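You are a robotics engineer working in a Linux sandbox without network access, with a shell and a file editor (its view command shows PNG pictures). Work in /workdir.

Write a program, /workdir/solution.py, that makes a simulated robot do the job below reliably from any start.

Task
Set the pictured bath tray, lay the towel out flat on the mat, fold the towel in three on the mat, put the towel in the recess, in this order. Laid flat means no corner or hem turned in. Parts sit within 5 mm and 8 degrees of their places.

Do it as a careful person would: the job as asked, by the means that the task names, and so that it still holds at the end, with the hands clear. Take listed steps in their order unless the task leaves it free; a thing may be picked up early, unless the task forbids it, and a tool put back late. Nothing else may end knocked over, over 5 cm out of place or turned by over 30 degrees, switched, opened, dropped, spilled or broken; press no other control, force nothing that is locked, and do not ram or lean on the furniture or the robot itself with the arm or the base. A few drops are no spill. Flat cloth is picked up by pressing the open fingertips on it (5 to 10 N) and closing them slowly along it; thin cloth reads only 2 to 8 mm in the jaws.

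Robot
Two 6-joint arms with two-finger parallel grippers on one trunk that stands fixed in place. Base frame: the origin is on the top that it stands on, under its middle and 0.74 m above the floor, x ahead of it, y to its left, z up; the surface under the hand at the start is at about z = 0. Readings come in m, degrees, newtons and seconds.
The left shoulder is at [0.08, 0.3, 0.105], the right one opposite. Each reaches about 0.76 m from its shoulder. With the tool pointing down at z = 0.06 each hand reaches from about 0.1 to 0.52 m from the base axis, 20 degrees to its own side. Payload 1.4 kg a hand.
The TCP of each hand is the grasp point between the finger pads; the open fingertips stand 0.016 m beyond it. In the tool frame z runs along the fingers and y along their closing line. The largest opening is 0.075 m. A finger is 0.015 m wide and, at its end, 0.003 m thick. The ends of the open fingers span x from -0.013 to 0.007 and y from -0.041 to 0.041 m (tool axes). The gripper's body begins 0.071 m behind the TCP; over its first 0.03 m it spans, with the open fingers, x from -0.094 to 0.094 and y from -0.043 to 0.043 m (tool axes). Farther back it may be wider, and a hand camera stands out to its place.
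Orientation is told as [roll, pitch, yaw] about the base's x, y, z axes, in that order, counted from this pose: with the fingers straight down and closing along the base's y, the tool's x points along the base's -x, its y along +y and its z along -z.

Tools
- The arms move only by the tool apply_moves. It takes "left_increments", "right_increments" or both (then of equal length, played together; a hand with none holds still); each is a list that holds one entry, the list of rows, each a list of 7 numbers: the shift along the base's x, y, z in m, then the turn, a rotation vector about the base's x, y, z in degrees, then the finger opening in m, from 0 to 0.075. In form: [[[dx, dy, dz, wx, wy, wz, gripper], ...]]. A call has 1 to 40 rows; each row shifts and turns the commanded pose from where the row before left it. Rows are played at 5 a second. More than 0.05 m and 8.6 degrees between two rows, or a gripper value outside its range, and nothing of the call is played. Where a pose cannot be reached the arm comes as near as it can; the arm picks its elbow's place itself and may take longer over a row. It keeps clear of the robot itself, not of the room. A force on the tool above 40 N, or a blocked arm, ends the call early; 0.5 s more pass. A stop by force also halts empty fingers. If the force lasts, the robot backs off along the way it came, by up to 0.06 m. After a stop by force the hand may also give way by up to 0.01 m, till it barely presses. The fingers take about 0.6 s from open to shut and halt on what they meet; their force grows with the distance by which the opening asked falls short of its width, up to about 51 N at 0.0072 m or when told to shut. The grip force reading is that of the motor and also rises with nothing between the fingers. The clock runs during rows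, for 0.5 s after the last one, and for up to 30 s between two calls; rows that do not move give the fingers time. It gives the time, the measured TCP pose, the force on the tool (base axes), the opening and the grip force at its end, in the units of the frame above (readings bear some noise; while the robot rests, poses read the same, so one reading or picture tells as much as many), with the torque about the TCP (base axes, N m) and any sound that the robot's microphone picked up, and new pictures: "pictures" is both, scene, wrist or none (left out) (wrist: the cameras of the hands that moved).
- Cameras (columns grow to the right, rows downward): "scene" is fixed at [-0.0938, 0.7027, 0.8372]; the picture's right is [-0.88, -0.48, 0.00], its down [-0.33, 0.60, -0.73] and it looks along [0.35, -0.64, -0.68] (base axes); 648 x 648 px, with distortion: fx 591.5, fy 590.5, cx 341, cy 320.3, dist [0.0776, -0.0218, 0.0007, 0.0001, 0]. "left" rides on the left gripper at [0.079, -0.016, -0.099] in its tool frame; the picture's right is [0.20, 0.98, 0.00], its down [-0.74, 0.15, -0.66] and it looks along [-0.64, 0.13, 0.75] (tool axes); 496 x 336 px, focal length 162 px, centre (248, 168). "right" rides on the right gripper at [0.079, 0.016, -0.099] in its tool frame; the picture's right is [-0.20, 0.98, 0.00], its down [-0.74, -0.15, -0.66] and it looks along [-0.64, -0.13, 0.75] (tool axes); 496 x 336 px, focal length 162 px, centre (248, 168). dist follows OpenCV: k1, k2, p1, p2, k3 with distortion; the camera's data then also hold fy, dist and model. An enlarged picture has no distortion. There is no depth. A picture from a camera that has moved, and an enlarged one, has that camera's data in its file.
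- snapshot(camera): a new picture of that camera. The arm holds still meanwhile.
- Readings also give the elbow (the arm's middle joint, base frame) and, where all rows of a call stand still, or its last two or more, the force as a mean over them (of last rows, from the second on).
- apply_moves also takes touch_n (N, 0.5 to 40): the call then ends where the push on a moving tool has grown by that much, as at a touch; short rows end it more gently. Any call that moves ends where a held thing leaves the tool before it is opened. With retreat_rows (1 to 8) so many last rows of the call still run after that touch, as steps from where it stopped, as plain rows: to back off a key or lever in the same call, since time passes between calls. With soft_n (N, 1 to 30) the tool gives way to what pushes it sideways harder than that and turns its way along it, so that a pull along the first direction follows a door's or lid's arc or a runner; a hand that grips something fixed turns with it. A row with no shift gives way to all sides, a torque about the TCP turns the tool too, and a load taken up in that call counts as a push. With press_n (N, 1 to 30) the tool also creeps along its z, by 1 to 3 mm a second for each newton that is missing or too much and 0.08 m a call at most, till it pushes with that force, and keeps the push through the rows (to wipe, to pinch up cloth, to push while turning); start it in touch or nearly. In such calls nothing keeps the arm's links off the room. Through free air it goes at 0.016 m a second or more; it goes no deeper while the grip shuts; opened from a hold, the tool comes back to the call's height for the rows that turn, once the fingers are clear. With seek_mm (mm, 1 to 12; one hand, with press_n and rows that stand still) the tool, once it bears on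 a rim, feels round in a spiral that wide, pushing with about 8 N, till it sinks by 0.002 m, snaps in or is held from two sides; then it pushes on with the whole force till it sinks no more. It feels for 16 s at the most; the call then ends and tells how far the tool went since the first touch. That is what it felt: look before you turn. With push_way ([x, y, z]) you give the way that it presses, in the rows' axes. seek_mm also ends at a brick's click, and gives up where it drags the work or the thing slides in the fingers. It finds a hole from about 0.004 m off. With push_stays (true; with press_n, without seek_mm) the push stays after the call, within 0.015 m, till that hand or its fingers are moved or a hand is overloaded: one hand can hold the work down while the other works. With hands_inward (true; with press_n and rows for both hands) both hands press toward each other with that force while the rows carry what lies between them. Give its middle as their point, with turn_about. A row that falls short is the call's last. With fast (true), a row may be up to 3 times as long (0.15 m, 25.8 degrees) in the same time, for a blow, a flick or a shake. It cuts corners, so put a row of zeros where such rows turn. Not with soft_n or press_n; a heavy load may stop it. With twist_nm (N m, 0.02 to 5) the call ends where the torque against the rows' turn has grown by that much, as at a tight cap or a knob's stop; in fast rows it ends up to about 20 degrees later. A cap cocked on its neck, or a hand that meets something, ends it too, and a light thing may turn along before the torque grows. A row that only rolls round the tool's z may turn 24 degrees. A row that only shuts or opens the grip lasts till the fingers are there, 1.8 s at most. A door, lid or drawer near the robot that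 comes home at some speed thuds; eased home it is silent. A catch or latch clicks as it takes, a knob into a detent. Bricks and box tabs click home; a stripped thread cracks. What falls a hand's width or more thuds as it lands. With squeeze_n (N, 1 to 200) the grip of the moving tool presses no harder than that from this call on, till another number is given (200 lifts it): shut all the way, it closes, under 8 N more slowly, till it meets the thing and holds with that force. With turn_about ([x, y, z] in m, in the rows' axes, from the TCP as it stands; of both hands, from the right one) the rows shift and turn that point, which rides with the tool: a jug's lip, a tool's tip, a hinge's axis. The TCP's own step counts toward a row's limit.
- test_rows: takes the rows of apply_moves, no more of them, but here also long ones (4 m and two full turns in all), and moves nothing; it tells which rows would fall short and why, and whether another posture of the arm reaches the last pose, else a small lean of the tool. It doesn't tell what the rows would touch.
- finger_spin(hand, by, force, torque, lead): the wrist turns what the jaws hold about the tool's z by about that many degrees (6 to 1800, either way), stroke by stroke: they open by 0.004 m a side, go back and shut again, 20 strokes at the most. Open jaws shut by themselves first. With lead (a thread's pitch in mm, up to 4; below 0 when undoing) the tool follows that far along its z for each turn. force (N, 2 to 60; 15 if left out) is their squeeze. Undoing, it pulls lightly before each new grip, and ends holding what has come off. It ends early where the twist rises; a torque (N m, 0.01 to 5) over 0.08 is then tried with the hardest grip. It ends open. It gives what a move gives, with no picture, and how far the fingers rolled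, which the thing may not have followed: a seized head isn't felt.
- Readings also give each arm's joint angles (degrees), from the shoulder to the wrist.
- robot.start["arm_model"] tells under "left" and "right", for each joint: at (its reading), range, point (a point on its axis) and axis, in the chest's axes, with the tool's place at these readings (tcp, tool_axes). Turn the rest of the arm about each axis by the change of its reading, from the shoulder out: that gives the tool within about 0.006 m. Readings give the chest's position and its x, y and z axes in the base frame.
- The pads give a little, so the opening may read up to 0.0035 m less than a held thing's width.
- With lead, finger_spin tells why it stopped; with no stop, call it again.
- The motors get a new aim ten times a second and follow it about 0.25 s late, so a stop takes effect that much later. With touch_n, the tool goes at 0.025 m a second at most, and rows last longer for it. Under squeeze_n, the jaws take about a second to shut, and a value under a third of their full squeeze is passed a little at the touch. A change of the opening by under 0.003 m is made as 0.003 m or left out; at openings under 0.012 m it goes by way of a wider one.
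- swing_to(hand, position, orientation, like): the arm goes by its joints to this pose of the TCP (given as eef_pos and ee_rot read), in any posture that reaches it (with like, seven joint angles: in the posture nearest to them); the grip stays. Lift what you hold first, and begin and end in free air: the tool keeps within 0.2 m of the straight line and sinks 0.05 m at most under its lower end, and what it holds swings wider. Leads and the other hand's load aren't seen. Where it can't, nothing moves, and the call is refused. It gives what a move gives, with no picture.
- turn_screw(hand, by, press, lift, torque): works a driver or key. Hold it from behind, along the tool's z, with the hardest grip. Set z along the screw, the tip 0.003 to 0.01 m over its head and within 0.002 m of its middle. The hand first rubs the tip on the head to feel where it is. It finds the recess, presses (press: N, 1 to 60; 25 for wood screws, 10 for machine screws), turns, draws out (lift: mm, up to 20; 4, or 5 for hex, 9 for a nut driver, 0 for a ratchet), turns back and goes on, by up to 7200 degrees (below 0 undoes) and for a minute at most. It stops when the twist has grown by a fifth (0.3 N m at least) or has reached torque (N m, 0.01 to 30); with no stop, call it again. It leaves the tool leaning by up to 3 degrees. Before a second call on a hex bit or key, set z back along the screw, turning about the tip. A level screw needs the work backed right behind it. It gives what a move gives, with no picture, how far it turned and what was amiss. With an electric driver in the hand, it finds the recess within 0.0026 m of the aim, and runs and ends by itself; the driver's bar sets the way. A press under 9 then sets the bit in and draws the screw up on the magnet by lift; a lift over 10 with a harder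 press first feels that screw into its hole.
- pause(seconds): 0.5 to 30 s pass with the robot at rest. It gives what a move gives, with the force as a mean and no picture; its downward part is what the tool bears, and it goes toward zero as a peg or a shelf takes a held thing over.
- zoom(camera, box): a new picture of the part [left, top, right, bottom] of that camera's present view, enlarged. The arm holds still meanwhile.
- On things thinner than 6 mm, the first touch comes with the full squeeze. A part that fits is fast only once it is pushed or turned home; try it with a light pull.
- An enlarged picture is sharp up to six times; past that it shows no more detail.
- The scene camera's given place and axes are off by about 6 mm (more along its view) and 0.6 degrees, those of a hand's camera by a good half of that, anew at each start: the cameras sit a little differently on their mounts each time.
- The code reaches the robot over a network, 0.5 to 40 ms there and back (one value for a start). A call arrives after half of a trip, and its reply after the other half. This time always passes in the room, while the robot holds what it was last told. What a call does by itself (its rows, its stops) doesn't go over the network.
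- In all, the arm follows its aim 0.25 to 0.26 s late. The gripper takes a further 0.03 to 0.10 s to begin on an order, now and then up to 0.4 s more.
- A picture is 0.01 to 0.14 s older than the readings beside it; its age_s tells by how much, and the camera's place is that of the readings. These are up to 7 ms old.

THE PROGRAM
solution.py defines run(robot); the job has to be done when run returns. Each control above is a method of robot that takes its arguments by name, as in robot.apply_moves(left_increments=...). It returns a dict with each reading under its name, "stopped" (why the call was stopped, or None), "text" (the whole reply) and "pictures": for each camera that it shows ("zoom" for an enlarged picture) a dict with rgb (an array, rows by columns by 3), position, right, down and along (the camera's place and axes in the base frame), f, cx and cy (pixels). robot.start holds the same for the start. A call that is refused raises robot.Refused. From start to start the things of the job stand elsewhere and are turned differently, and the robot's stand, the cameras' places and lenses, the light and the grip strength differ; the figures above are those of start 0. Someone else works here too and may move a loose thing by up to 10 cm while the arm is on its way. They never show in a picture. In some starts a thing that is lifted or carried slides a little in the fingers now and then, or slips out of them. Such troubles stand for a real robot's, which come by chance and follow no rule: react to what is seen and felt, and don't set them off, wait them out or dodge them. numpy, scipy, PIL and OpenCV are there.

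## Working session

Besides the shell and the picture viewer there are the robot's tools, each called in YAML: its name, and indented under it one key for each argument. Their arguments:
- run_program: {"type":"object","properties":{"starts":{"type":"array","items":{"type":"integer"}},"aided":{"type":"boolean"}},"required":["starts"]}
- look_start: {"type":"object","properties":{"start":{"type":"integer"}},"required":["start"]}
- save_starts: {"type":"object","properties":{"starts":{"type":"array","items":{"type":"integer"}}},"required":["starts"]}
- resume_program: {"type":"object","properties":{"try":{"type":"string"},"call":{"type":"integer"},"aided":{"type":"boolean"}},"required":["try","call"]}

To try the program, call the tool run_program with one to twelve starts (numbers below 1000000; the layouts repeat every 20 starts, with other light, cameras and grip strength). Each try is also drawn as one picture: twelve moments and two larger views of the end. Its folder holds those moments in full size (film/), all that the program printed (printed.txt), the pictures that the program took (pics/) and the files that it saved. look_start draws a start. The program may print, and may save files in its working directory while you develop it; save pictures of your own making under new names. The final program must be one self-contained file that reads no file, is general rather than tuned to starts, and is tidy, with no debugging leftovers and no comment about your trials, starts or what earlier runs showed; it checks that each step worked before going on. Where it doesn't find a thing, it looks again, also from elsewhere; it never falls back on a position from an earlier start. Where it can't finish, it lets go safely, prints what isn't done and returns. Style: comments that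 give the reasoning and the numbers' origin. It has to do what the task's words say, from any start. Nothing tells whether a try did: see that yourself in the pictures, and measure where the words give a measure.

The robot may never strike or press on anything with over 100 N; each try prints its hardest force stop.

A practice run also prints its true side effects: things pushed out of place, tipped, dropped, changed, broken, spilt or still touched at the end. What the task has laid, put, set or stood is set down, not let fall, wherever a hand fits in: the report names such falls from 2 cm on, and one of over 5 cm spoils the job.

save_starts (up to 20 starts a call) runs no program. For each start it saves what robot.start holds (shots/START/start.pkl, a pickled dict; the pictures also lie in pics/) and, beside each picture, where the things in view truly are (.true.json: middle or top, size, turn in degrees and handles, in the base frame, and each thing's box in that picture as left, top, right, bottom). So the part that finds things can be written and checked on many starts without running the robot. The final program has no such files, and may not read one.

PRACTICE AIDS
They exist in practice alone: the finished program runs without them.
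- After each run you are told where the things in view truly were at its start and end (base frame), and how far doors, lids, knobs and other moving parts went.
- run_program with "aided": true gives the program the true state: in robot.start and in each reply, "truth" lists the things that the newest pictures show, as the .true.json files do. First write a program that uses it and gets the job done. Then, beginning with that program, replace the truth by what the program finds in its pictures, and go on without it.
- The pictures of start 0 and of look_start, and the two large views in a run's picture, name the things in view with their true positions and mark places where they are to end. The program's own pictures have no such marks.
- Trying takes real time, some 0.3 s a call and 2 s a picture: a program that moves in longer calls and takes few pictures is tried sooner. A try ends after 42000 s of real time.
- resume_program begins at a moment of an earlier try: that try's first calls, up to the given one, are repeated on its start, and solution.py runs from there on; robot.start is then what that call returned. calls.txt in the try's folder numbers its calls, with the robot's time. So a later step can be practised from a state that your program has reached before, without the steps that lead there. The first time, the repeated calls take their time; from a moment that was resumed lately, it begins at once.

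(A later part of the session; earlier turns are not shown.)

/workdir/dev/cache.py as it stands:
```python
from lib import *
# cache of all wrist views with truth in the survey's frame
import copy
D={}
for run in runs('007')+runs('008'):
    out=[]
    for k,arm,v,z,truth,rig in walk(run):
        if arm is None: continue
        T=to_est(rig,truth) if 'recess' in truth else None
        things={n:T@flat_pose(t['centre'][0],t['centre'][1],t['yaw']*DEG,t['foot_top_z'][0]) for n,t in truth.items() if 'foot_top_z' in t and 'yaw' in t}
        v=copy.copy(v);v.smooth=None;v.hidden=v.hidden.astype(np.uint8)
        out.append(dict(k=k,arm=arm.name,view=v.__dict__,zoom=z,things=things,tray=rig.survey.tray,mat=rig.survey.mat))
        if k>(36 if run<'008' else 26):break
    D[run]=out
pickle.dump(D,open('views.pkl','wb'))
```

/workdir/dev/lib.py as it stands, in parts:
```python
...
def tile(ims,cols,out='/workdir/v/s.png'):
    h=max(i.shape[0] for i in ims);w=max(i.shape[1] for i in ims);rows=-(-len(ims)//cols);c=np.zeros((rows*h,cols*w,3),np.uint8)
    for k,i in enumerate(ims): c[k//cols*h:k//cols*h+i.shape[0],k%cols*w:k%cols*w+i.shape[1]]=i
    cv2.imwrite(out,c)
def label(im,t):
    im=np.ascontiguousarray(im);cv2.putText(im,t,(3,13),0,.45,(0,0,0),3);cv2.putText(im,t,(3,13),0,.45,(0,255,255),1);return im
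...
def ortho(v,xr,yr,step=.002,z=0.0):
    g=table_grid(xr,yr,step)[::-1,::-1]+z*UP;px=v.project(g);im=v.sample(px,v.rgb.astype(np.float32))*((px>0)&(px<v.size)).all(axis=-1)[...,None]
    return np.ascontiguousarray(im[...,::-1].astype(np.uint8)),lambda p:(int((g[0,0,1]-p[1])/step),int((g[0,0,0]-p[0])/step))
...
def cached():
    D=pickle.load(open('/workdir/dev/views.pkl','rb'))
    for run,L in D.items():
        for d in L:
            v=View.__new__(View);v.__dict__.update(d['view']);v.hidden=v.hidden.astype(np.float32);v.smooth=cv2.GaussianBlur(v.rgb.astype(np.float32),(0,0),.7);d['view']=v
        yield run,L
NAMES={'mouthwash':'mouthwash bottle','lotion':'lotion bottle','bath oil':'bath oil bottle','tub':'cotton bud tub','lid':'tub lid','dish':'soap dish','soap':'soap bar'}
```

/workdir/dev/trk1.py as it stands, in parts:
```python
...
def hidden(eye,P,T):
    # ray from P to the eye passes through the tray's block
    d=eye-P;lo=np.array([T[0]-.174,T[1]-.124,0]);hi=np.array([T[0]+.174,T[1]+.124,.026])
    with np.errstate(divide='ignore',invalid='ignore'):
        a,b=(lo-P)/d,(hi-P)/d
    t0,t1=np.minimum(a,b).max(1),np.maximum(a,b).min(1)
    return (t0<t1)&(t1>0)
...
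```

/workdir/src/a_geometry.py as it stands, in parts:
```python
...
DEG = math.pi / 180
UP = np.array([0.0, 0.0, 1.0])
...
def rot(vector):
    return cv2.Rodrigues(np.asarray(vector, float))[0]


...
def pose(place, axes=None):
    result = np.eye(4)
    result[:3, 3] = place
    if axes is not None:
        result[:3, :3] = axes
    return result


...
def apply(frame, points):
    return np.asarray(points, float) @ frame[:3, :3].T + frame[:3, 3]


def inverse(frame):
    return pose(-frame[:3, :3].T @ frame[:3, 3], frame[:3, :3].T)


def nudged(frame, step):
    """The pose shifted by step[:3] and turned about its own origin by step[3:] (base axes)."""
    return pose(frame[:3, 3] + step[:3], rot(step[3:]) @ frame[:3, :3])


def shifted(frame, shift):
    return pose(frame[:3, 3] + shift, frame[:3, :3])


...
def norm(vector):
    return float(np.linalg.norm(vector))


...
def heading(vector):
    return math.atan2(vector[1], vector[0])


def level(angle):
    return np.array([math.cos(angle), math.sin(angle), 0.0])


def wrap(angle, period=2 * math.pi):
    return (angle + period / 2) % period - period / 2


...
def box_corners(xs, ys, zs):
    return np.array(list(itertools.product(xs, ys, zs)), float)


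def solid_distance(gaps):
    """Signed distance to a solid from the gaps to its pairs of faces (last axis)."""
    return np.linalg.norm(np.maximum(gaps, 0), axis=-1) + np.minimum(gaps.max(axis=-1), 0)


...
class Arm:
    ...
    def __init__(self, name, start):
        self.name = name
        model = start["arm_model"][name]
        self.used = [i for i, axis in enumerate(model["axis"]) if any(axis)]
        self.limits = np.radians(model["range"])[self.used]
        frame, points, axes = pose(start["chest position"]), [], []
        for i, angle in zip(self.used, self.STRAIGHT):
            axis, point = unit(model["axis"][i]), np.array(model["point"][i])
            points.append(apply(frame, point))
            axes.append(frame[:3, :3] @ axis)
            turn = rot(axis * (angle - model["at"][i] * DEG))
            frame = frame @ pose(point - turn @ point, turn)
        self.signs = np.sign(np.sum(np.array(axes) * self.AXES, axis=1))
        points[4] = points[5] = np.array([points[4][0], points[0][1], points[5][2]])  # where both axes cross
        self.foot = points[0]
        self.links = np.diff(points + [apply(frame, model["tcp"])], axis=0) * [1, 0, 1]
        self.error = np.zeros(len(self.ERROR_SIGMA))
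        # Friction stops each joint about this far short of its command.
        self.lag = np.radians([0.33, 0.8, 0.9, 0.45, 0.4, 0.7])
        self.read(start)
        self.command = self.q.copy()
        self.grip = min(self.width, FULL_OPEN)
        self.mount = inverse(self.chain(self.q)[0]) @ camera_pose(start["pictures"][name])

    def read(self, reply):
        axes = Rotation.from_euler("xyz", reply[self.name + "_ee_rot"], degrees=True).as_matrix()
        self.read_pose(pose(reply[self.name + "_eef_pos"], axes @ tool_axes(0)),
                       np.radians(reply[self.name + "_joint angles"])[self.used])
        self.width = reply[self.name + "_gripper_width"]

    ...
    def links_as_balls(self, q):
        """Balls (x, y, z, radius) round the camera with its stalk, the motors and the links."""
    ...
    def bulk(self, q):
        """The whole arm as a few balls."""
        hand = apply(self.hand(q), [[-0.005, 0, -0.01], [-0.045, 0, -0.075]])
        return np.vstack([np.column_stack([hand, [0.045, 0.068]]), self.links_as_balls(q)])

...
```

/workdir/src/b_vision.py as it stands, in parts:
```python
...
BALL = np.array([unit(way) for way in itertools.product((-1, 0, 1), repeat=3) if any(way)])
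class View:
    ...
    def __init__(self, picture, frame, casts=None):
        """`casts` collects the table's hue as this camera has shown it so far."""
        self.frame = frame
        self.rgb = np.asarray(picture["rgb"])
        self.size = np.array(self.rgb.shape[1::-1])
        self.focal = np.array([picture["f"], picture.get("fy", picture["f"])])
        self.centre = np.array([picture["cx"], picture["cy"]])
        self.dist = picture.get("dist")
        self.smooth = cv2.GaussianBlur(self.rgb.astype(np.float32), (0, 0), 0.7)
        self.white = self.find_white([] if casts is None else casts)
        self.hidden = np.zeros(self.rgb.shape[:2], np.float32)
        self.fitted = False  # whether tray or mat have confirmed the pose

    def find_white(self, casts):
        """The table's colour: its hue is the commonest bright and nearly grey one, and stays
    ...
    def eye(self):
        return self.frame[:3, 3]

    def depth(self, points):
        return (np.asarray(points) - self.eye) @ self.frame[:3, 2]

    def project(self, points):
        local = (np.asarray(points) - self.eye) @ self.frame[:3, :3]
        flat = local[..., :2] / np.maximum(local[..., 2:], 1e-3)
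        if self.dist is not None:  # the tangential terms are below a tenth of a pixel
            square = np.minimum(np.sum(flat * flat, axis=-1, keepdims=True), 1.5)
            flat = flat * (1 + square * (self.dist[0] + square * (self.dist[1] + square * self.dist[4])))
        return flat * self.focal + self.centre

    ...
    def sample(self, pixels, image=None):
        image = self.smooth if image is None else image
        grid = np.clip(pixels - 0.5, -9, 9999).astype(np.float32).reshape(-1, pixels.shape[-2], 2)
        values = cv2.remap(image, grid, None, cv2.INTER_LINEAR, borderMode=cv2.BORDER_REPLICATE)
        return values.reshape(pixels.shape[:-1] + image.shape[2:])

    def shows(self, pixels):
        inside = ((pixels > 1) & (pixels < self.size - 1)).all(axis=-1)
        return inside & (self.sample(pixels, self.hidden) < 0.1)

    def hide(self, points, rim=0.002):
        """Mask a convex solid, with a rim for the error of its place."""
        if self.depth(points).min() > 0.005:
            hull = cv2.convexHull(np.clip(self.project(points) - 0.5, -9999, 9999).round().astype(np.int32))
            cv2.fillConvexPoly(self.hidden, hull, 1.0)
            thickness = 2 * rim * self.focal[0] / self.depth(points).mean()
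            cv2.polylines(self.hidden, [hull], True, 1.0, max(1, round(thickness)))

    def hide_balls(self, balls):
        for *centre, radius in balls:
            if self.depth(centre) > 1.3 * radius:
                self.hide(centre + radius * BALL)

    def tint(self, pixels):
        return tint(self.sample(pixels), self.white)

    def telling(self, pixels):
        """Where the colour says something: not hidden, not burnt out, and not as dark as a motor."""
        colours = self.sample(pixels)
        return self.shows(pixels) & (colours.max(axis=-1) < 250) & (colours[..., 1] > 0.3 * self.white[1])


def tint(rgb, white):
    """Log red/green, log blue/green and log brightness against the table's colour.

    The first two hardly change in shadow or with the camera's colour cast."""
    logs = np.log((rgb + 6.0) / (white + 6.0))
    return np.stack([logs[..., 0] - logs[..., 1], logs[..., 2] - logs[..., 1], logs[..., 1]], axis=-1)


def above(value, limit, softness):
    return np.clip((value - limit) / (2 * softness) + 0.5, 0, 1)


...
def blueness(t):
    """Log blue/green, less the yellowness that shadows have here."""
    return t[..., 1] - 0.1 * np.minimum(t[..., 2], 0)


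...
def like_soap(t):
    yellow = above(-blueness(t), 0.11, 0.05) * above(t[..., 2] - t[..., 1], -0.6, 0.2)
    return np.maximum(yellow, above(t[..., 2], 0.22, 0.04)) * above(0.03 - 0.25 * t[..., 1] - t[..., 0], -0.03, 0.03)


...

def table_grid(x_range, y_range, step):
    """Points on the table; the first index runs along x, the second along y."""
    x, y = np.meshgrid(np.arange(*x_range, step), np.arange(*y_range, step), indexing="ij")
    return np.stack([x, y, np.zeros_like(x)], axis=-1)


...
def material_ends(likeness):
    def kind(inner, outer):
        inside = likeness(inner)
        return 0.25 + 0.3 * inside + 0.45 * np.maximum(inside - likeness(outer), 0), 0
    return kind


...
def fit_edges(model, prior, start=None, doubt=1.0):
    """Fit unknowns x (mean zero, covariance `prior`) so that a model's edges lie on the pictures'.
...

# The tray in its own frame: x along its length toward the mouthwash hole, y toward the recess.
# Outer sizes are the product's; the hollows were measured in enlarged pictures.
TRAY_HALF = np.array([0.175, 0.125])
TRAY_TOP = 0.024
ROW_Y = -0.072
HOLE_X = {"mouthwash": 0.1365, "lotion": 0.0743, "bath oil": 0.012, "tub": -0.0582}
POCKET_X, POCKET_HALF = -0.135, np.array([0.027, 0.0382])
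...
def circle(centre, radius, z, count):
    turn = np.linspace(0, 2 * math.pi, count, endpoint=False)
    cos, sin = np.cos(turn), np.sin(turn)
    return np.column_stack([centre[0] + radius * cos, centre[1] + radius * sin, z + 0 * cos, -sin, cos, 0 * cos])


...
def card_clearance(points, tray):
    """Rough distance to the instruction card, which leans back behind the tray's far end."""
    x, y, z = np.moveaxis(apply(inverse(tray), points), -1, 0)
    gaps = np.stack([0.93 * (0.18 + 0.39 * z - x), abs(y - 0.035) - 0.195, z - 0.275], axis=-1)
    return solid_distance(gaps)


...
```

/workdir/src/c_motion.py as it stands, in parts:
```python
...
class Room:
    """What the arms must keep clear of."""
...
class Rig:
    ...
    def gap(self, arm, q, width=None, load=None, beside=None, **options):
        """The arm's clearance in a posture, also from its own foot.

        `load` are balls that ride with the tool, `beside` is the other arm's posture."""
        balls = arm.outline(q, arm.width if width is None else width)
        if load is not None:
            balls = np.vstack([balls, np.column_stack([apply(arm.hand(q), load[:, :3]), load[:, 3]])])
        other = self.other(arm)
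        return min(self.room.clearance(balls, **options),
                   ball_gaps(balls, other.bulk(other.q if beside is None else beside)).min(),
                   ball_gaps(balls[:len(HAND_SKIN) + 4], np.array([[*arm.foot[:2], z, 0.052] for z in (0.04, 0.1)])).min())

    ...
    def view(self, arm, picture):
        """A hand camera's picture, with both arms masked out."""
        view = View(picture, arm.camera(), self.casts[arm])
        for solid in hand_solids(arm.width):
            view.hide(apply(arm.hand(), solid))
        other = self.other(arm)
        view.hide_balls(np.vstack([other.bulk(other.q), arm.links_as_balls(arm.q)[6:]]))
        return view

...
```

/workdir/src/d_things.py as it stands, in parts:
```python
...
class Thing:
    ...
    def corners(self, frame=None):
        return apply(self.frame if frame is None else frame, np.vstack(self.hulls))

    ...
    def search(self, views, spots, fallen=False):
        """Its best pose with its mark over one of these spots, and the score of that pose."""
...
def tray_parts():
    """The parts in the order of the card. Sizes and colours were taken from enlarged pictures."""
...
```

```bash
cd /workdir/dev; cat >> lib.py <<'E'
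def draw(im,v,th,f,col,k=1):
    if v.depth(th.corners(f)).min()<.02: return
    for h in th.hulls:
        px=np.clip(v.project(apply(f,h))*k-.5,-9999,9999);cv2.polylines(im,[cv2.convexHull(px.round().astype(np.int32))],True,col,1)
E
cat > t8.py <<'E'
from lib import *
P=tray_parts();ims=[]
for run,L in cached():
    if run not in sys.argv[1:]: continue
    R=[d for d in L if d['arm']=='right' and not d['zoom']]
    V=[d['view'] for d in R[4:7]];tray=R[6]['tray'];T=R[7]['things']
    spots=apply(tray,table_grid((-.34,.34),(-.42,-.14),.005).reshape(-1,3));I=[v.rgb[...,::-1].copy() for v in V]
    for th in P:
        f,s=th.search(V,spots);tr=T.get(NAMES[th.name])
        if tr is None or norm(f[:3,3]-tr[:3,3])>.012:
            for im,v in zip(I,V):
                draw(im,v,th,f,(0,0,255))
                if tr is not None: draw(im,v,th,tr,(0,255,0))
    ims+=[label(im,run) for im in I]
tile(ims,3)
E
python3 t8.py 007_start2 007_start6 007_start15 008_start7 008_start11
```

```text
(no output)
```

View /workdir/v/s.png

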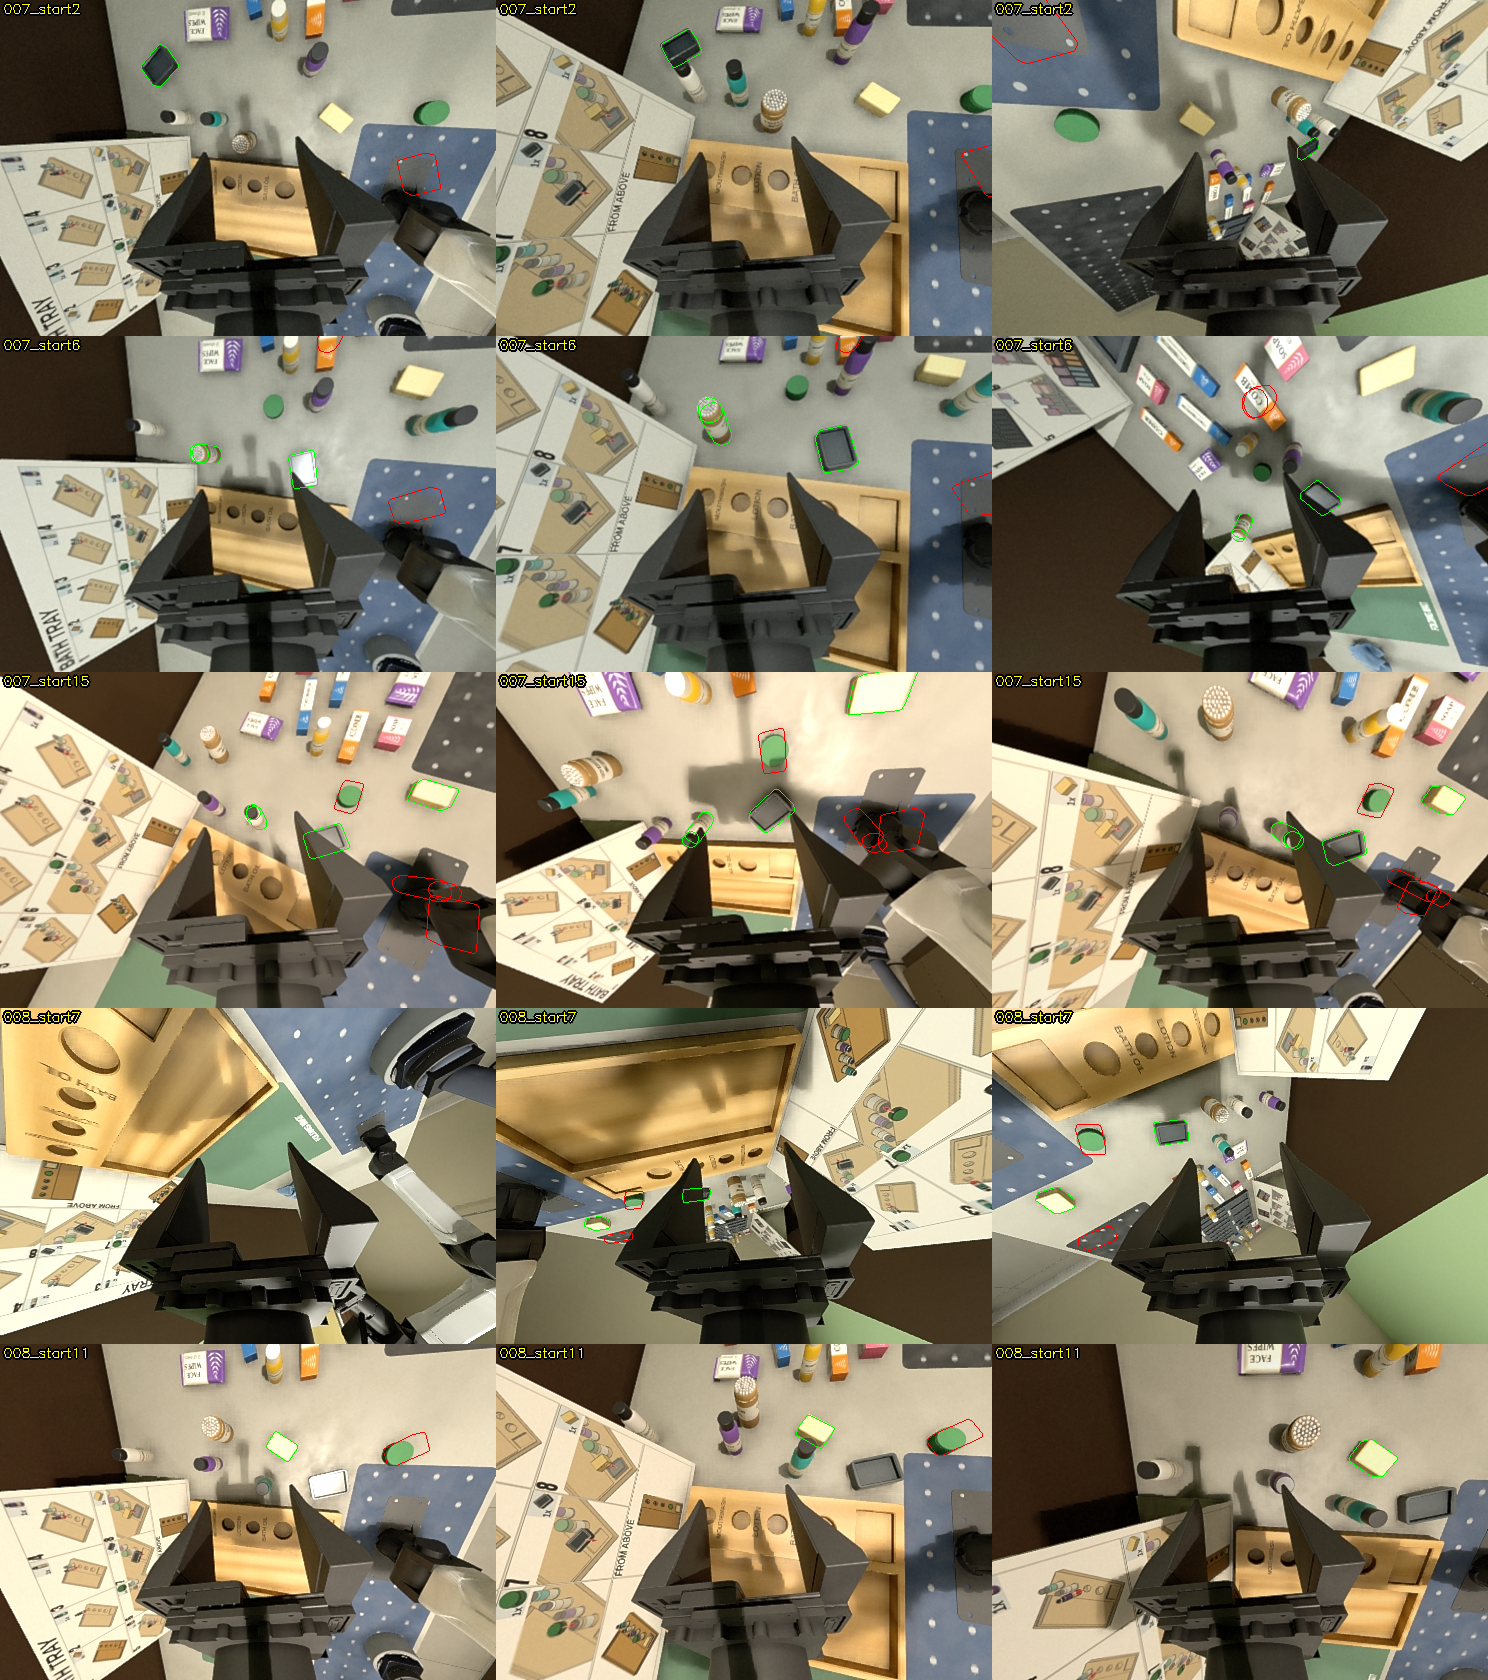

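```bash
cd /workdir; cat > src/d_things.py <<'E'


# ---------------------------------------------------------------- the tray's parts

def ring(half_x, half_y, corner, z, count=24):
    """Points round a rectangle with rounded corners, which is a circle where they meet."""
    turn = (np.arange(count) + 0.5) * 2 * math.pi / count
    ways = np.column_stack([np.cos(turn), np.sin(turn), 0 * turn])
    return np.sign(ways) * [half_x - corner, half_y - corner, 0] + corner * ways + z * UP


def along_outline(points, step):
    """Points at equal steps round a closed outline, and for each the index of its segment."""
    closed = np.vstack([points, points[:1]])
    lengths = np.r_[0, np.cumsum(np.linalg.norm(np.diff(closed, axis=0), axis=1))]
    places = np.arange(step / 2, lengths[-1], step)
    return (np.column_stack([np.interp(places, lengths, axis) for axis in closed.T]),
            np.searchsorted(lengths, places) - 1)


class Thing:
    """A part of the tray: a stack of prisms, with its frame in the middle of its foot.

    Each piece is (half length, half width, corner radius, bevel, bottom, top) in mm and its
    material. `mark` numbers the piece whose colour tells it best from everything else."""

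    def __init__(self, name, pieces, mark=0):
        self.name, self.frame = name, None
        self.sizes = np.array([piece[:-1] for piece in pieces]) / 1000
        self.materials = [piece[-1] for piece in pieces]
        self.half, self.height = self.sizes[0, :2], self.sizes[-1, -1]
        self.round = self.sizes[0, 0] == self.sizes[0, 2]
        self.levels = self.sizes[:, 4:].mean(axis=1)
        self.mark, self.mark_material = self.levels[mark] * UP, self.materials[mark]
        self.hulls = [np.vstack([ring(x - inset, y - inset, corner - inset, z) for inset, z in
                                 ((bevel, low), (0, low + bevel), (0, high - bevel), (bevel, high))])
                      for x, y, corner, bevel, low, high in self.sizes]
        self.skin = np.vstack([along_outline(ring(*self.sizes[0, :3], z), 0.012)[0]
                               for z in np.linspace(0, self.height, 2 + int(self.height / 0.025))])

    @property
    def middle(self):
        return apply(self.frame, self.height / 2 * UP)

    def corners(self, frame=None):
        return apply(self.frame if frame is None else frame, np.vstack(self.hulls))

    def distance(self, points):
        local = apply(inverse(self.frame), points)
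        x, y, corner = self.sizes[0, :3]
        return solid_distance(np.stack([solid_distance(abs(local[..., :2]) - [x - corner, y - corner]) - corner,
                                        abs(local[..., 2] - self.height / 2) - self.height / 2], axis=-1))

    def pieces_in(self, view, frame):
        """For each piece, from the farthest to the nearest: its number and its outline in 3D and in pixels."""
        pieces = []
        for k in np.argsort(-abs(self.levels - apply(inverse(frame), view.eye)[2])):
            pixels = view.project(apply(frame, self.hulls[k])).astype(np.float32)
            order = cv2.convexHull(pixels, returnPoints=False)[:, 0]
            pieces.append((k, self.hulls[k][order], pixels[order]))
        return pieces

    def match(self, frame, views):
        """How well the pictures show it at this pose (1 at best, about 0 for nothing), and how
        many of them show the place. Its pieces must have their colours, and a halo must not."""
        score = weights = shown = 0.0
        middle = apply(frame, self.height / 2 * UP)
        for view in views:
            if view.depth(middle) < 0.02 + self.height / 2:
                continue
            pieces = self.pieces_in(view, frame)
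            halo = int(np.clip(0.008 * view.focal[0] / view.depth(middle), 3, 12))
            pixels = np.vstack([outline for _, _, outline in pieces])
            low = np.clip(pixels.min(axis=0) - halo - 1, 0, view.size).astype(int)
            high = np.clip(pixels.max(axis=0) + halo + 2, 0, view.size).astype(int)
            if (high - low).min() < 2:
                continue
            window = np.s_[low[1]:high[1], low[0]:high[0]]
            drawn, clear = np.zeros((high - low)[::-1], np.uint8), view.hidden[window] < 0.1
            for k, _, outline in pieces:
                cv2.fillConvexPoly(drawn, np.round((outline - low - 0.5) * 4).astype(np.int32), int(k) + 1, shift=2)
            share = np.sum((drawn > 0) & clear) / max(cv2.contourArea(cv2.convexHull(pixels)), 1)
            shown += min(share, 1)
            for likeness in set(self.materials):
                own = np.array([False] + [material is likeness for material in self.materials])[drawn]
                around = cv2.dilate(own.astype(np.uint8), np.ones((3, 3)), iterations=halo) * (drawn == 0) * clear
                colours, area = view.looks(likeness)[window], np.sum(own & clear)
                weight = min(share, 1) * area / (area + 25)
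                inside = colours[own & clear].sum() / max(area, 1)
                if likeness is like_pale:  # the table is pale too, so this can only speak against it
                    score += 0.6 * weight * min(inside - 0.7, 0)
                else:
                    score += weight * (inside - 0.7 * np.sum(colours * around) / max(around.sum(), 1))
                    weights += weight
        return score / max(weights, 0.5), shown

    def edges(self, view, frame_of, x):
        """The visible outlines of its pieces, as `fit_edges` wants them."""
        frame = frame_of(x)
        pieces = self.pieces_in(view, frame)
        scale = view.focal[0] / view.depth(apply(frame, self.height / 2 * UP))
        points, normals, kinds = [], [], []
        for i, (k, outline, pixels) in enumerate(pieces):
            samples, segments = along_outline(outline, max(2.5 / scale, 0.002))
            ways = (np.roll(pixels, -1, axis=0) - pixels)[segments]
            free = [all(cv2.pointPolygonTest(nearer, tuple(map(float, pixel)), True) < -1.5
                        for _, _, nearer in pieces[i + 1:]) for pixel in view.project(apply(frame, samples))]
            points.append(samples[free])
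            normals.append((ways[:, ::-1] * [1, -1] / (np.linalg.norm(ways, axis=1, keepdims=True) + 1e-9))[free])
            kinds += [material_ends(self.materials[k])] * sum(free)
        points = np.vstack(points)
        return (view, lambda x: view.project(apply(frame_of(x), points)), np.vstack(normals), np.array(kinds),
                view.focal[0] / np.maximum(view.depth(apply(frame, points)), 0.03))

    def fit(self, frame, views, sigma, axes=None):
        """Its pose fitted to its outlines, and the share of them that was found.

        sigma: how far it may be shifted along and turned about each of `axes` (else the base's)."""
        axes = np.eye(3) if axes is None else axes
        middle = frame @ pose(self.height / 2 * UP)

        def frame_of(x):
            return nudged(middle, np.r_[axes @ x[:3], axes @ x[3:]]) @ pose(-self.height / 2 * UP)

        views = [view for view in views if view.depth(self.corners(frame)).min() > 0.02]
        x, _, seen, found = fit_edges(lambda x: [self.edges(view, frame_of, x) for view in views],
                                      np.diag(np.square(sigma)))
        return frame_of(x), found / max(seen, 15)

    def confirm(self, frame, views):
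        """Its pose refitted as it rests on something level, and a score that nears 2 when colours
        and outlines both agree. The other things and the backgrounds stay under 1."""
        frame, share = self.fit(frame, views, [0.004, 0.004, 0.0007, 0.003, 0.003, 7 * DEG])
        return frame, self.match(frame, views)[0] + share

    def search(self, views, spots, fallen=False):
        """Its best pose, upright or on its side, with its mark over one of these spots; and the score."""
        if fallen:
            turns = [rot(yaw * DEG * UP) @ rot([90 * DEG, 0, 0]) for yaw in range(0, 360, 20)]
        else:
            turns = [rot(yaw * DEG * UP) for yaw in ([0] if self.round else range(0, 180, 20))]
        marks = spots + (self.half[1] if fallen else self.mark[2]) * UP
        votes, voters = 0.0, 0.3
        for view in views:
            pixels = view.project(marks[:, None] + 0.007 * BALL[::3])
            shown = view.shows(pixels) & (view.depth(marks) > 0.02)[:, None]
            votes = votes + (shown * view.sample(pixels, view.looks(self.mark_material))).mean(axis=1)
            voters = voters + shown.mean(axis=1)
        votes, found = votes / voters, []
        while len(found) < 20 and (votes.max() > 0.25 or not found):
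            mark = marks[votes.argmax()]
            votes = np.where(np.linalg.norm(marks - mark, axis=1) < 0.028, -1, votes)
            found.append(self.climb([pose(mark - turn @ self.mark, turn) for turn in turns], views, 0.008))
        found = [self.climb([frame], views, 0.003)[0] for frame, _ in sorted(found, key=lambda entry: -entry[1])[:4]]
        return max((self.confirm(frame, views) for frame in found), key=lambda entry: entry[1])

    def climb(self, frames, views, step):
        """From the best of these poses, shift and turn it for as long as the match gets better."""
        best = (frames[0], -math.inf)
        for _ in range(6):
            better = max(((frame, self.match(frame, views)[0]) for frame in frames), key=lambda entry: entry[1])
            if better[1] <= best[1]:
                break
            best, mark = better, apply(better[0], self.mark)
            frames = [shifted(best[0], step * level(angle)) for angle in np.radians([0, 90, 180, 270])]
            if not self.round or best[0][2, 2] < 0.5:
                frames += [pose(mark, rot(side * 25 * step * UP)) @ pose(-mark) @ best[0] for side in (-1, 1)]
        return best


def bottle(name, body, mark):
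    return Thing(name, [(15, 15, 15, 0.5, 0, 19.5, body), (15, 15, 15, 0, 19.5, 44.5, like_pale),
                        (15, 15, 15, 0.5, 44.5, 71, body), (11.5, 11.5, 11.5, 0.5, 71, 88, like_black)], mark)


def tray_parts():
    """The parts in the order of the card. Sizes and colours were taken from enlarged pictures."""
    return [bottle("mouthwash", like_teal, 2), bottle("lotion", like_pale, 3), bottle("bath oil", like_purple, 2),
            Thing("tub", [(20, 20, 20, 0.3, 0, 25, like_card), (20, 20, 20, 0, 25, 56, like_pale),
                          (20, 20, 20, 0.3, 56, 64, like_card), (18, 18, 18, 0, 64, 75, like_card),
                          (16, 16, 16, 0, 75, 76, like_pale)], 2),
            Thing("lid", [(20.5, 20.5, 20.5, 0.5, 0, 18, like_green)]),
            Thing("dish", [(36, 25, 6, 0.5, 0, 18, like_slate)]),
            Thing("soap", [(27.5, 17.5, 5, 2, 0, 21, like_soap)])]
E
python3 - <<'E'
p='/workdir/src/b_vision.py';s=open(p).read()
s=s.replace('''        self.fitted = False  # whether tray or mat have confirmed the pose
''','''        self.fitted = False  # whether tray or mat have confirmed the pose
        self.maps = {}
''')
s=s.replace('''    def telling(self, pixels):''','''    def looks(self, likeness):
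        """How much each pixel looks like a material."""
        if likeness not in self.maps:
            self.maps[likeness] = likeness(tint(self.smooth, self.white)).astype(np.float32)
        return self.maps[likeness]

    def without(self, solids):
        """A copy in which these convex solids are masked too."""
        other = copy.copy(self)
        other.hidden = self.hidden.copy()
        for points in solids:
            other.hide(points)
        return other

    def telling(self, pixels):''')
s=s.replace('''    return np.maximum(yellow, above(t[..., 2], 0.22, 0.04)) * above(0.03 - 0.25 * t[..., 1] - t[..., 0], -0.03, 0.03)''','''    glaring = above(t[..., 2], 0.2, 0.05)
    return np.maximum(yellow, glaring) * above(t[..., 0], -0.2, 0.05) * above(-t[..., 0] - 0.25 * t[..., 1], -0.06, 0.03)''')
open(p,'w').write(s)
p='/workdir/src/c_motion.py';s=open(p).read()
s=s.replace('''        view.hide_balls(np.vstack([other.bulk(other.q), arm.links_as_balls(arm.q)[6:]]))''','''        view.hide_balls(np.vstack([other.bulk(other.q), arm.links_as_balls(arm.q)[6:], other.base, arm.base]))''')
s=s.replace("np.array([[*arm.foot[:2], z, 0.052] for z in (0.04, 0.1)])).min())","arm.base).min())")
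open(p,'w').write(s)
p='/workdir/src/a_geometry.py';s=open(p).read()
s=s.replace('''        self.foot = points[0]
''','''        self.foot = points[0]
        self.base = np.array([[*self.foot[:2], z, 0.052] for z in (0.03, 0.1)])  # as balls
''');open(p,'w').write(s)
E
cd dev; python3 cache.py; cat > t7.py <<'E'
from lib import *
P=tray_parts();ims=[]
for run,L in cached():
    R=[d for d in L if d['arm']=='right' and not d['zoom']]
    if len(R)<8: continue
    i=7 if run=='008_start7' else 4
    V=[d['view'] for d in R[i:i+3]];tray=R[6]['tray'];T=R[-1]['things']
    spots=apply(tray,table_grid((-.34,.34),(-.42,-.14),.005).reshape(-1,3));out=[];t0=time.time()
    for k in(4,0,2,3,1,6,5):
        th=P[k];f,s=th.search(V,spots);tr=T.get(NAMES[th.name]);th.frame=f
        spots=spots[th.distance(spots+.005*UP)>.012];V=[v.without([th.corners()]) for v in V]
        f2,s2=th.search(V,spots)
        e=lambda f:(f"{norm(f[:2,3]-tr[:2,3])*1000:.0f}"+('' if th.round else f"/{wrap(heading(f[:3,0])-heading(tr[:3,0]),math.pi)/DEG:.0f}d")) if tr is not None else '?'
        out.append(f"{th.name[:3]} {s:.2f}({s2:.2f}) {e(f)}")
    print(run[2:],'|'.join(out),round(time.time()-t0))
E
python3 t7.py
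```

```text
7_start0 lid 1.46(0.18) 2|mou 0.89(0.12) 2|bat 1.28(0.16) 3|tub 0.95(0.33) 2|lot 1.08(0.37) 2|soa 1.45(0.55) 1/0d|dis 1.56(0.97) 1/-1d 4
7_start2 lid 1.74(0.18) 2|mou 1.31(0.24) 1|bat 1.28(0.21) 1|tub 1.14(0.49) 0|lot 1.18(0.32) 2|soa 1.60(0.70) 2/-1d|dis 1.44(1.27) 2/1d 5
7_start6 lid 1.64(0.27) 2|mou 1.05(0.24) 1|bat 1.15(0.24) 2|tub 1.10(0.41) 2|lot 0.99(0.42) 4|soa 1.65(0.72) 3/1d|dis 1.56(1.49) 2/0d 4
7_start15 lid 1.55(0.06) 3|mou 1.06(0.17) 3|bat 0.95(0.22) 3|tub 1.09(0.51) 3|lot 0.23(0.38) 348|soa 0.75(0.99) 18/90d|dis 1.37(1.01) 3/-1d 4
8_start0 lid 1.55(0.28) 1|mou 1.14(0.17) 2|bat 1.28(0.22) 1|tub 0.91(0.28) 2|lot 0.98(0.37) 2|soa 1.59(0.68) 1/-0d|dis 1.39(1.12) 3/-2d 4
8_start1 lid 1.81(0.30) 1|mou 1.28(0.22) 0|bat 1.32(0.31) 0|tub 1.35(0.46) 1|lot 1.26(0.83) 1|soa 1.76(0.71) 1/0d|dis 1.70(1.24) 1/0d 4
8_start2 lid 1.60(0.15) 1|mou 1.32(0.30) 1|bat 1.32(0.27) 1|tub 1.15(0.52) 0|lot 1.22(0.41) 2|soa 1.59(0.65) 1/-0d|dis 1.43(1.33) 2/-0d 4
8_start3 lid 1.72(0.26) 2|mou 1.18(0.22) 1|bat 1.19(0.29) 2|tub 1.27(0.35) 1|lot 1.19(0.42) 3|soa 1.42(0.56) 0/0d|dis 1.53(1.08) 2/-0d 4
8_start4 lid 1.65(0.09) 2|mou 1.15(0.26) 5|bat 1.03(0.28) 3|tub 1.10(0.42) 3|lot 0.99(0.40) 4|soa 1.59(0.53) 1/0d|dis 1.55(1.30) 2/2d 4
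8_start5 lid 1.78(0.06) 2|mou 1.10(0.17) 0|bat 1.26(0.22) 1|tub 1.15(0.39) 1|lot 1.07(0.28) 3|soa 1.55(0.72) 1/0d|dis 1.70(1.12) 2/1d 4
8_start6 lid 1.68(0.29) 2|mou 1.09(0.26) 1|bat 1.14(0.26) 2|tub 1.09(0.39) 2|lot 1.02(0.43) 5|soa 1.63(0.63) 3/0d|dis 1.61(1.46) 2/1d 4
8_start7 lid 1.82(0.16) 0|mou 1.19(0.17) 1|bat 1.49(0.31) 1|tub 1.37(0.41) 1|lot 1.33(0.60) 0|soa 1.78(0.68) 2/-2d|dis 1.67(1.04) 1/0d 4
8_start9 lid 1.67(0.13) 0|mou 1.19(0.24) 0|bat 1.24(0.26) 1|tub 1.08(0.67) 1|lot 1.19(0.92) 1|soa 1.74(0.72) 0/-2d|dis 1.61(1.18) 0/-0d 4
8_start10 lid 1.75(0.19) 2|mou 1.33(0.14) 2|bat 1.33(0.22) 4|tub 1.18(0.37) 3|lot 1.10(0.32) 2|soa 1.73(0.77) 2/-0d|dis 1.68(1.30) 4/0d 4
8_start11 lid 1.76(0.15) 1|mou 1.01(0.23) 0|bat 1.31(0.27) 0|tub 1.07(0.46) 1|lot 1.18(0.40) 1|soa 1.54(0.63) 1/-1d|dis 1.54(1.29) 0/0d 4
```

```bash
cd /workdir; python3 - <<'E'
p='/workdir/src/b_vision.py';s=open(p).read()
s=s.replace('''    """Log red/green, log blue/green and log brightness against the table's colour.

    The first two hardly change in shadow or with the camera's colour cast."""
    logs = np.log((rgb + 6.0) / (white + 6.0))
    return np.stack([logs[..., 0] - logs[..., 1], logs[..., 2] - logs[..., 1], logs[..., 1]], axis=-1)''','''    """Log red/green, log blue/green and log brightness against the table's colour; then the raw green.

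    The first two hardly change in shadow or with the camera's colour cast."""
    red, green, blue = np.moveaxis(np.log((rgb + 6.0) / (white + 6.0)), -1, 0)
    return np.stack([red - green, blue - green, green, rgb[..., 1]], axis=-1)''')
s=s.replace('''    glaring = above(t[..., 2], 0.2, 0.05)
    return np.maximum(yellow, glaring)''','''    burnt_out = above(t[..., 3], 243, 7)
    return np.maximum(yellow, burnt_out)''')
s=s.replace('''def table_grid(''','''def like_clutter(t):
    """Any colour but those of the grey table and of the blue strip that the robot stands on."""
    strip = np.hypot(t[..., 0] + 0.15, blueness(t) - 0.28)
    return above(np.minimum(np.hypot(t[..., 0], blueness(t)), strip), 0.2, 0.04)


def table_grid(''')
open(p,'w').write(s)
E
cat >> src/d_things.py <<'E'


def find_strangers(views, spots, room):
    """Balls round whatever else stands on these spots: what looks colourful from every side.

    White caps and labels pass for table, so a tall thing is taken to be as tall as a bottle."""
    known = [thing.corners() for thing in room.things.values()]
    known.append(apply(room.survey.tray, box_corners(*np.outer(TRAY_HALF, (-1, 1)), (0, TRAY_TOP))))
    views = [view.without(known) for view in views]
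    balls = []
    for z, heights in ((0.01, [0.008]), (0.05, [0.03, 0.055, 0.078])):
        points, colourful, witnesses = spots + z * UP, True, 0
        for view in views:
            pixels = view.project(points)
            shown = view.shows(pixels) & (view.depth(points) > 0.03)
            colourful = colourful & (~shown | (view.sample(pixels, view.looks(like_clutter)) > 0.3))
            witnesses = witnesses + shown
        points = points[colourful & (witnesses >= 2) & (card_clearance(points, room.survey.tray) > 0.02)]
        for thing in room.things.values():
            points = points[thing.distance(points) > 0.012]
        cells, counts = np.unique(np.round(points[:, :2] / 0.012), axis=0, return_counts=True)
        balls += [[*(0.012 * cell), height, 0.013] for cell in cells[counts > 2] for height in heights]
    return np.array(balls).reshape(-1, 4)
E
cd dev; cat > t7.py <<'E'
from lib import *
P=tray_parts();ims=[]
class S: pass
for run,L in cached():
    R=[d for d in L if d['arm']=='right' and not d['zoom']]
    if len(R)<8: continue
    i=7 if run=='008_start7' else 4
    V=V0=[d['view'] for d in R[i:i+3]];tray=R[6]['tray'];T=R[-1]['things'];s=S();s.tray=tray;room=Room(s)
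    spots=apply(tray,table_grid((-.34,.34),(-.47,-.13),.005).reshape(-1,3))
    for th in P: th.frame=T[NAMES[th.name]];room.things[th.name]=th
    B=find_strangers(V,spots,room)
    im,f=ortho(V[0],(0,.7),(-.75,-.25),.002)
    for b in B: cv2.circle(im,f(b),5,(0,0,255) if b[2]>.02 else (255,0,0),1)
    for th in P: cv2.circle(im,f(th.frame[:3,3]),8,(0,255,0),1)
    sh=T.get('shampoo miniature')
    if sh is not None: cv2.circle(im,f(sh[:3,3]),8,(0,255,255),2)
    ims.append(label(im,run))
tile(ims,8)
E
python3 t7.py
```

```text
(no output)
```

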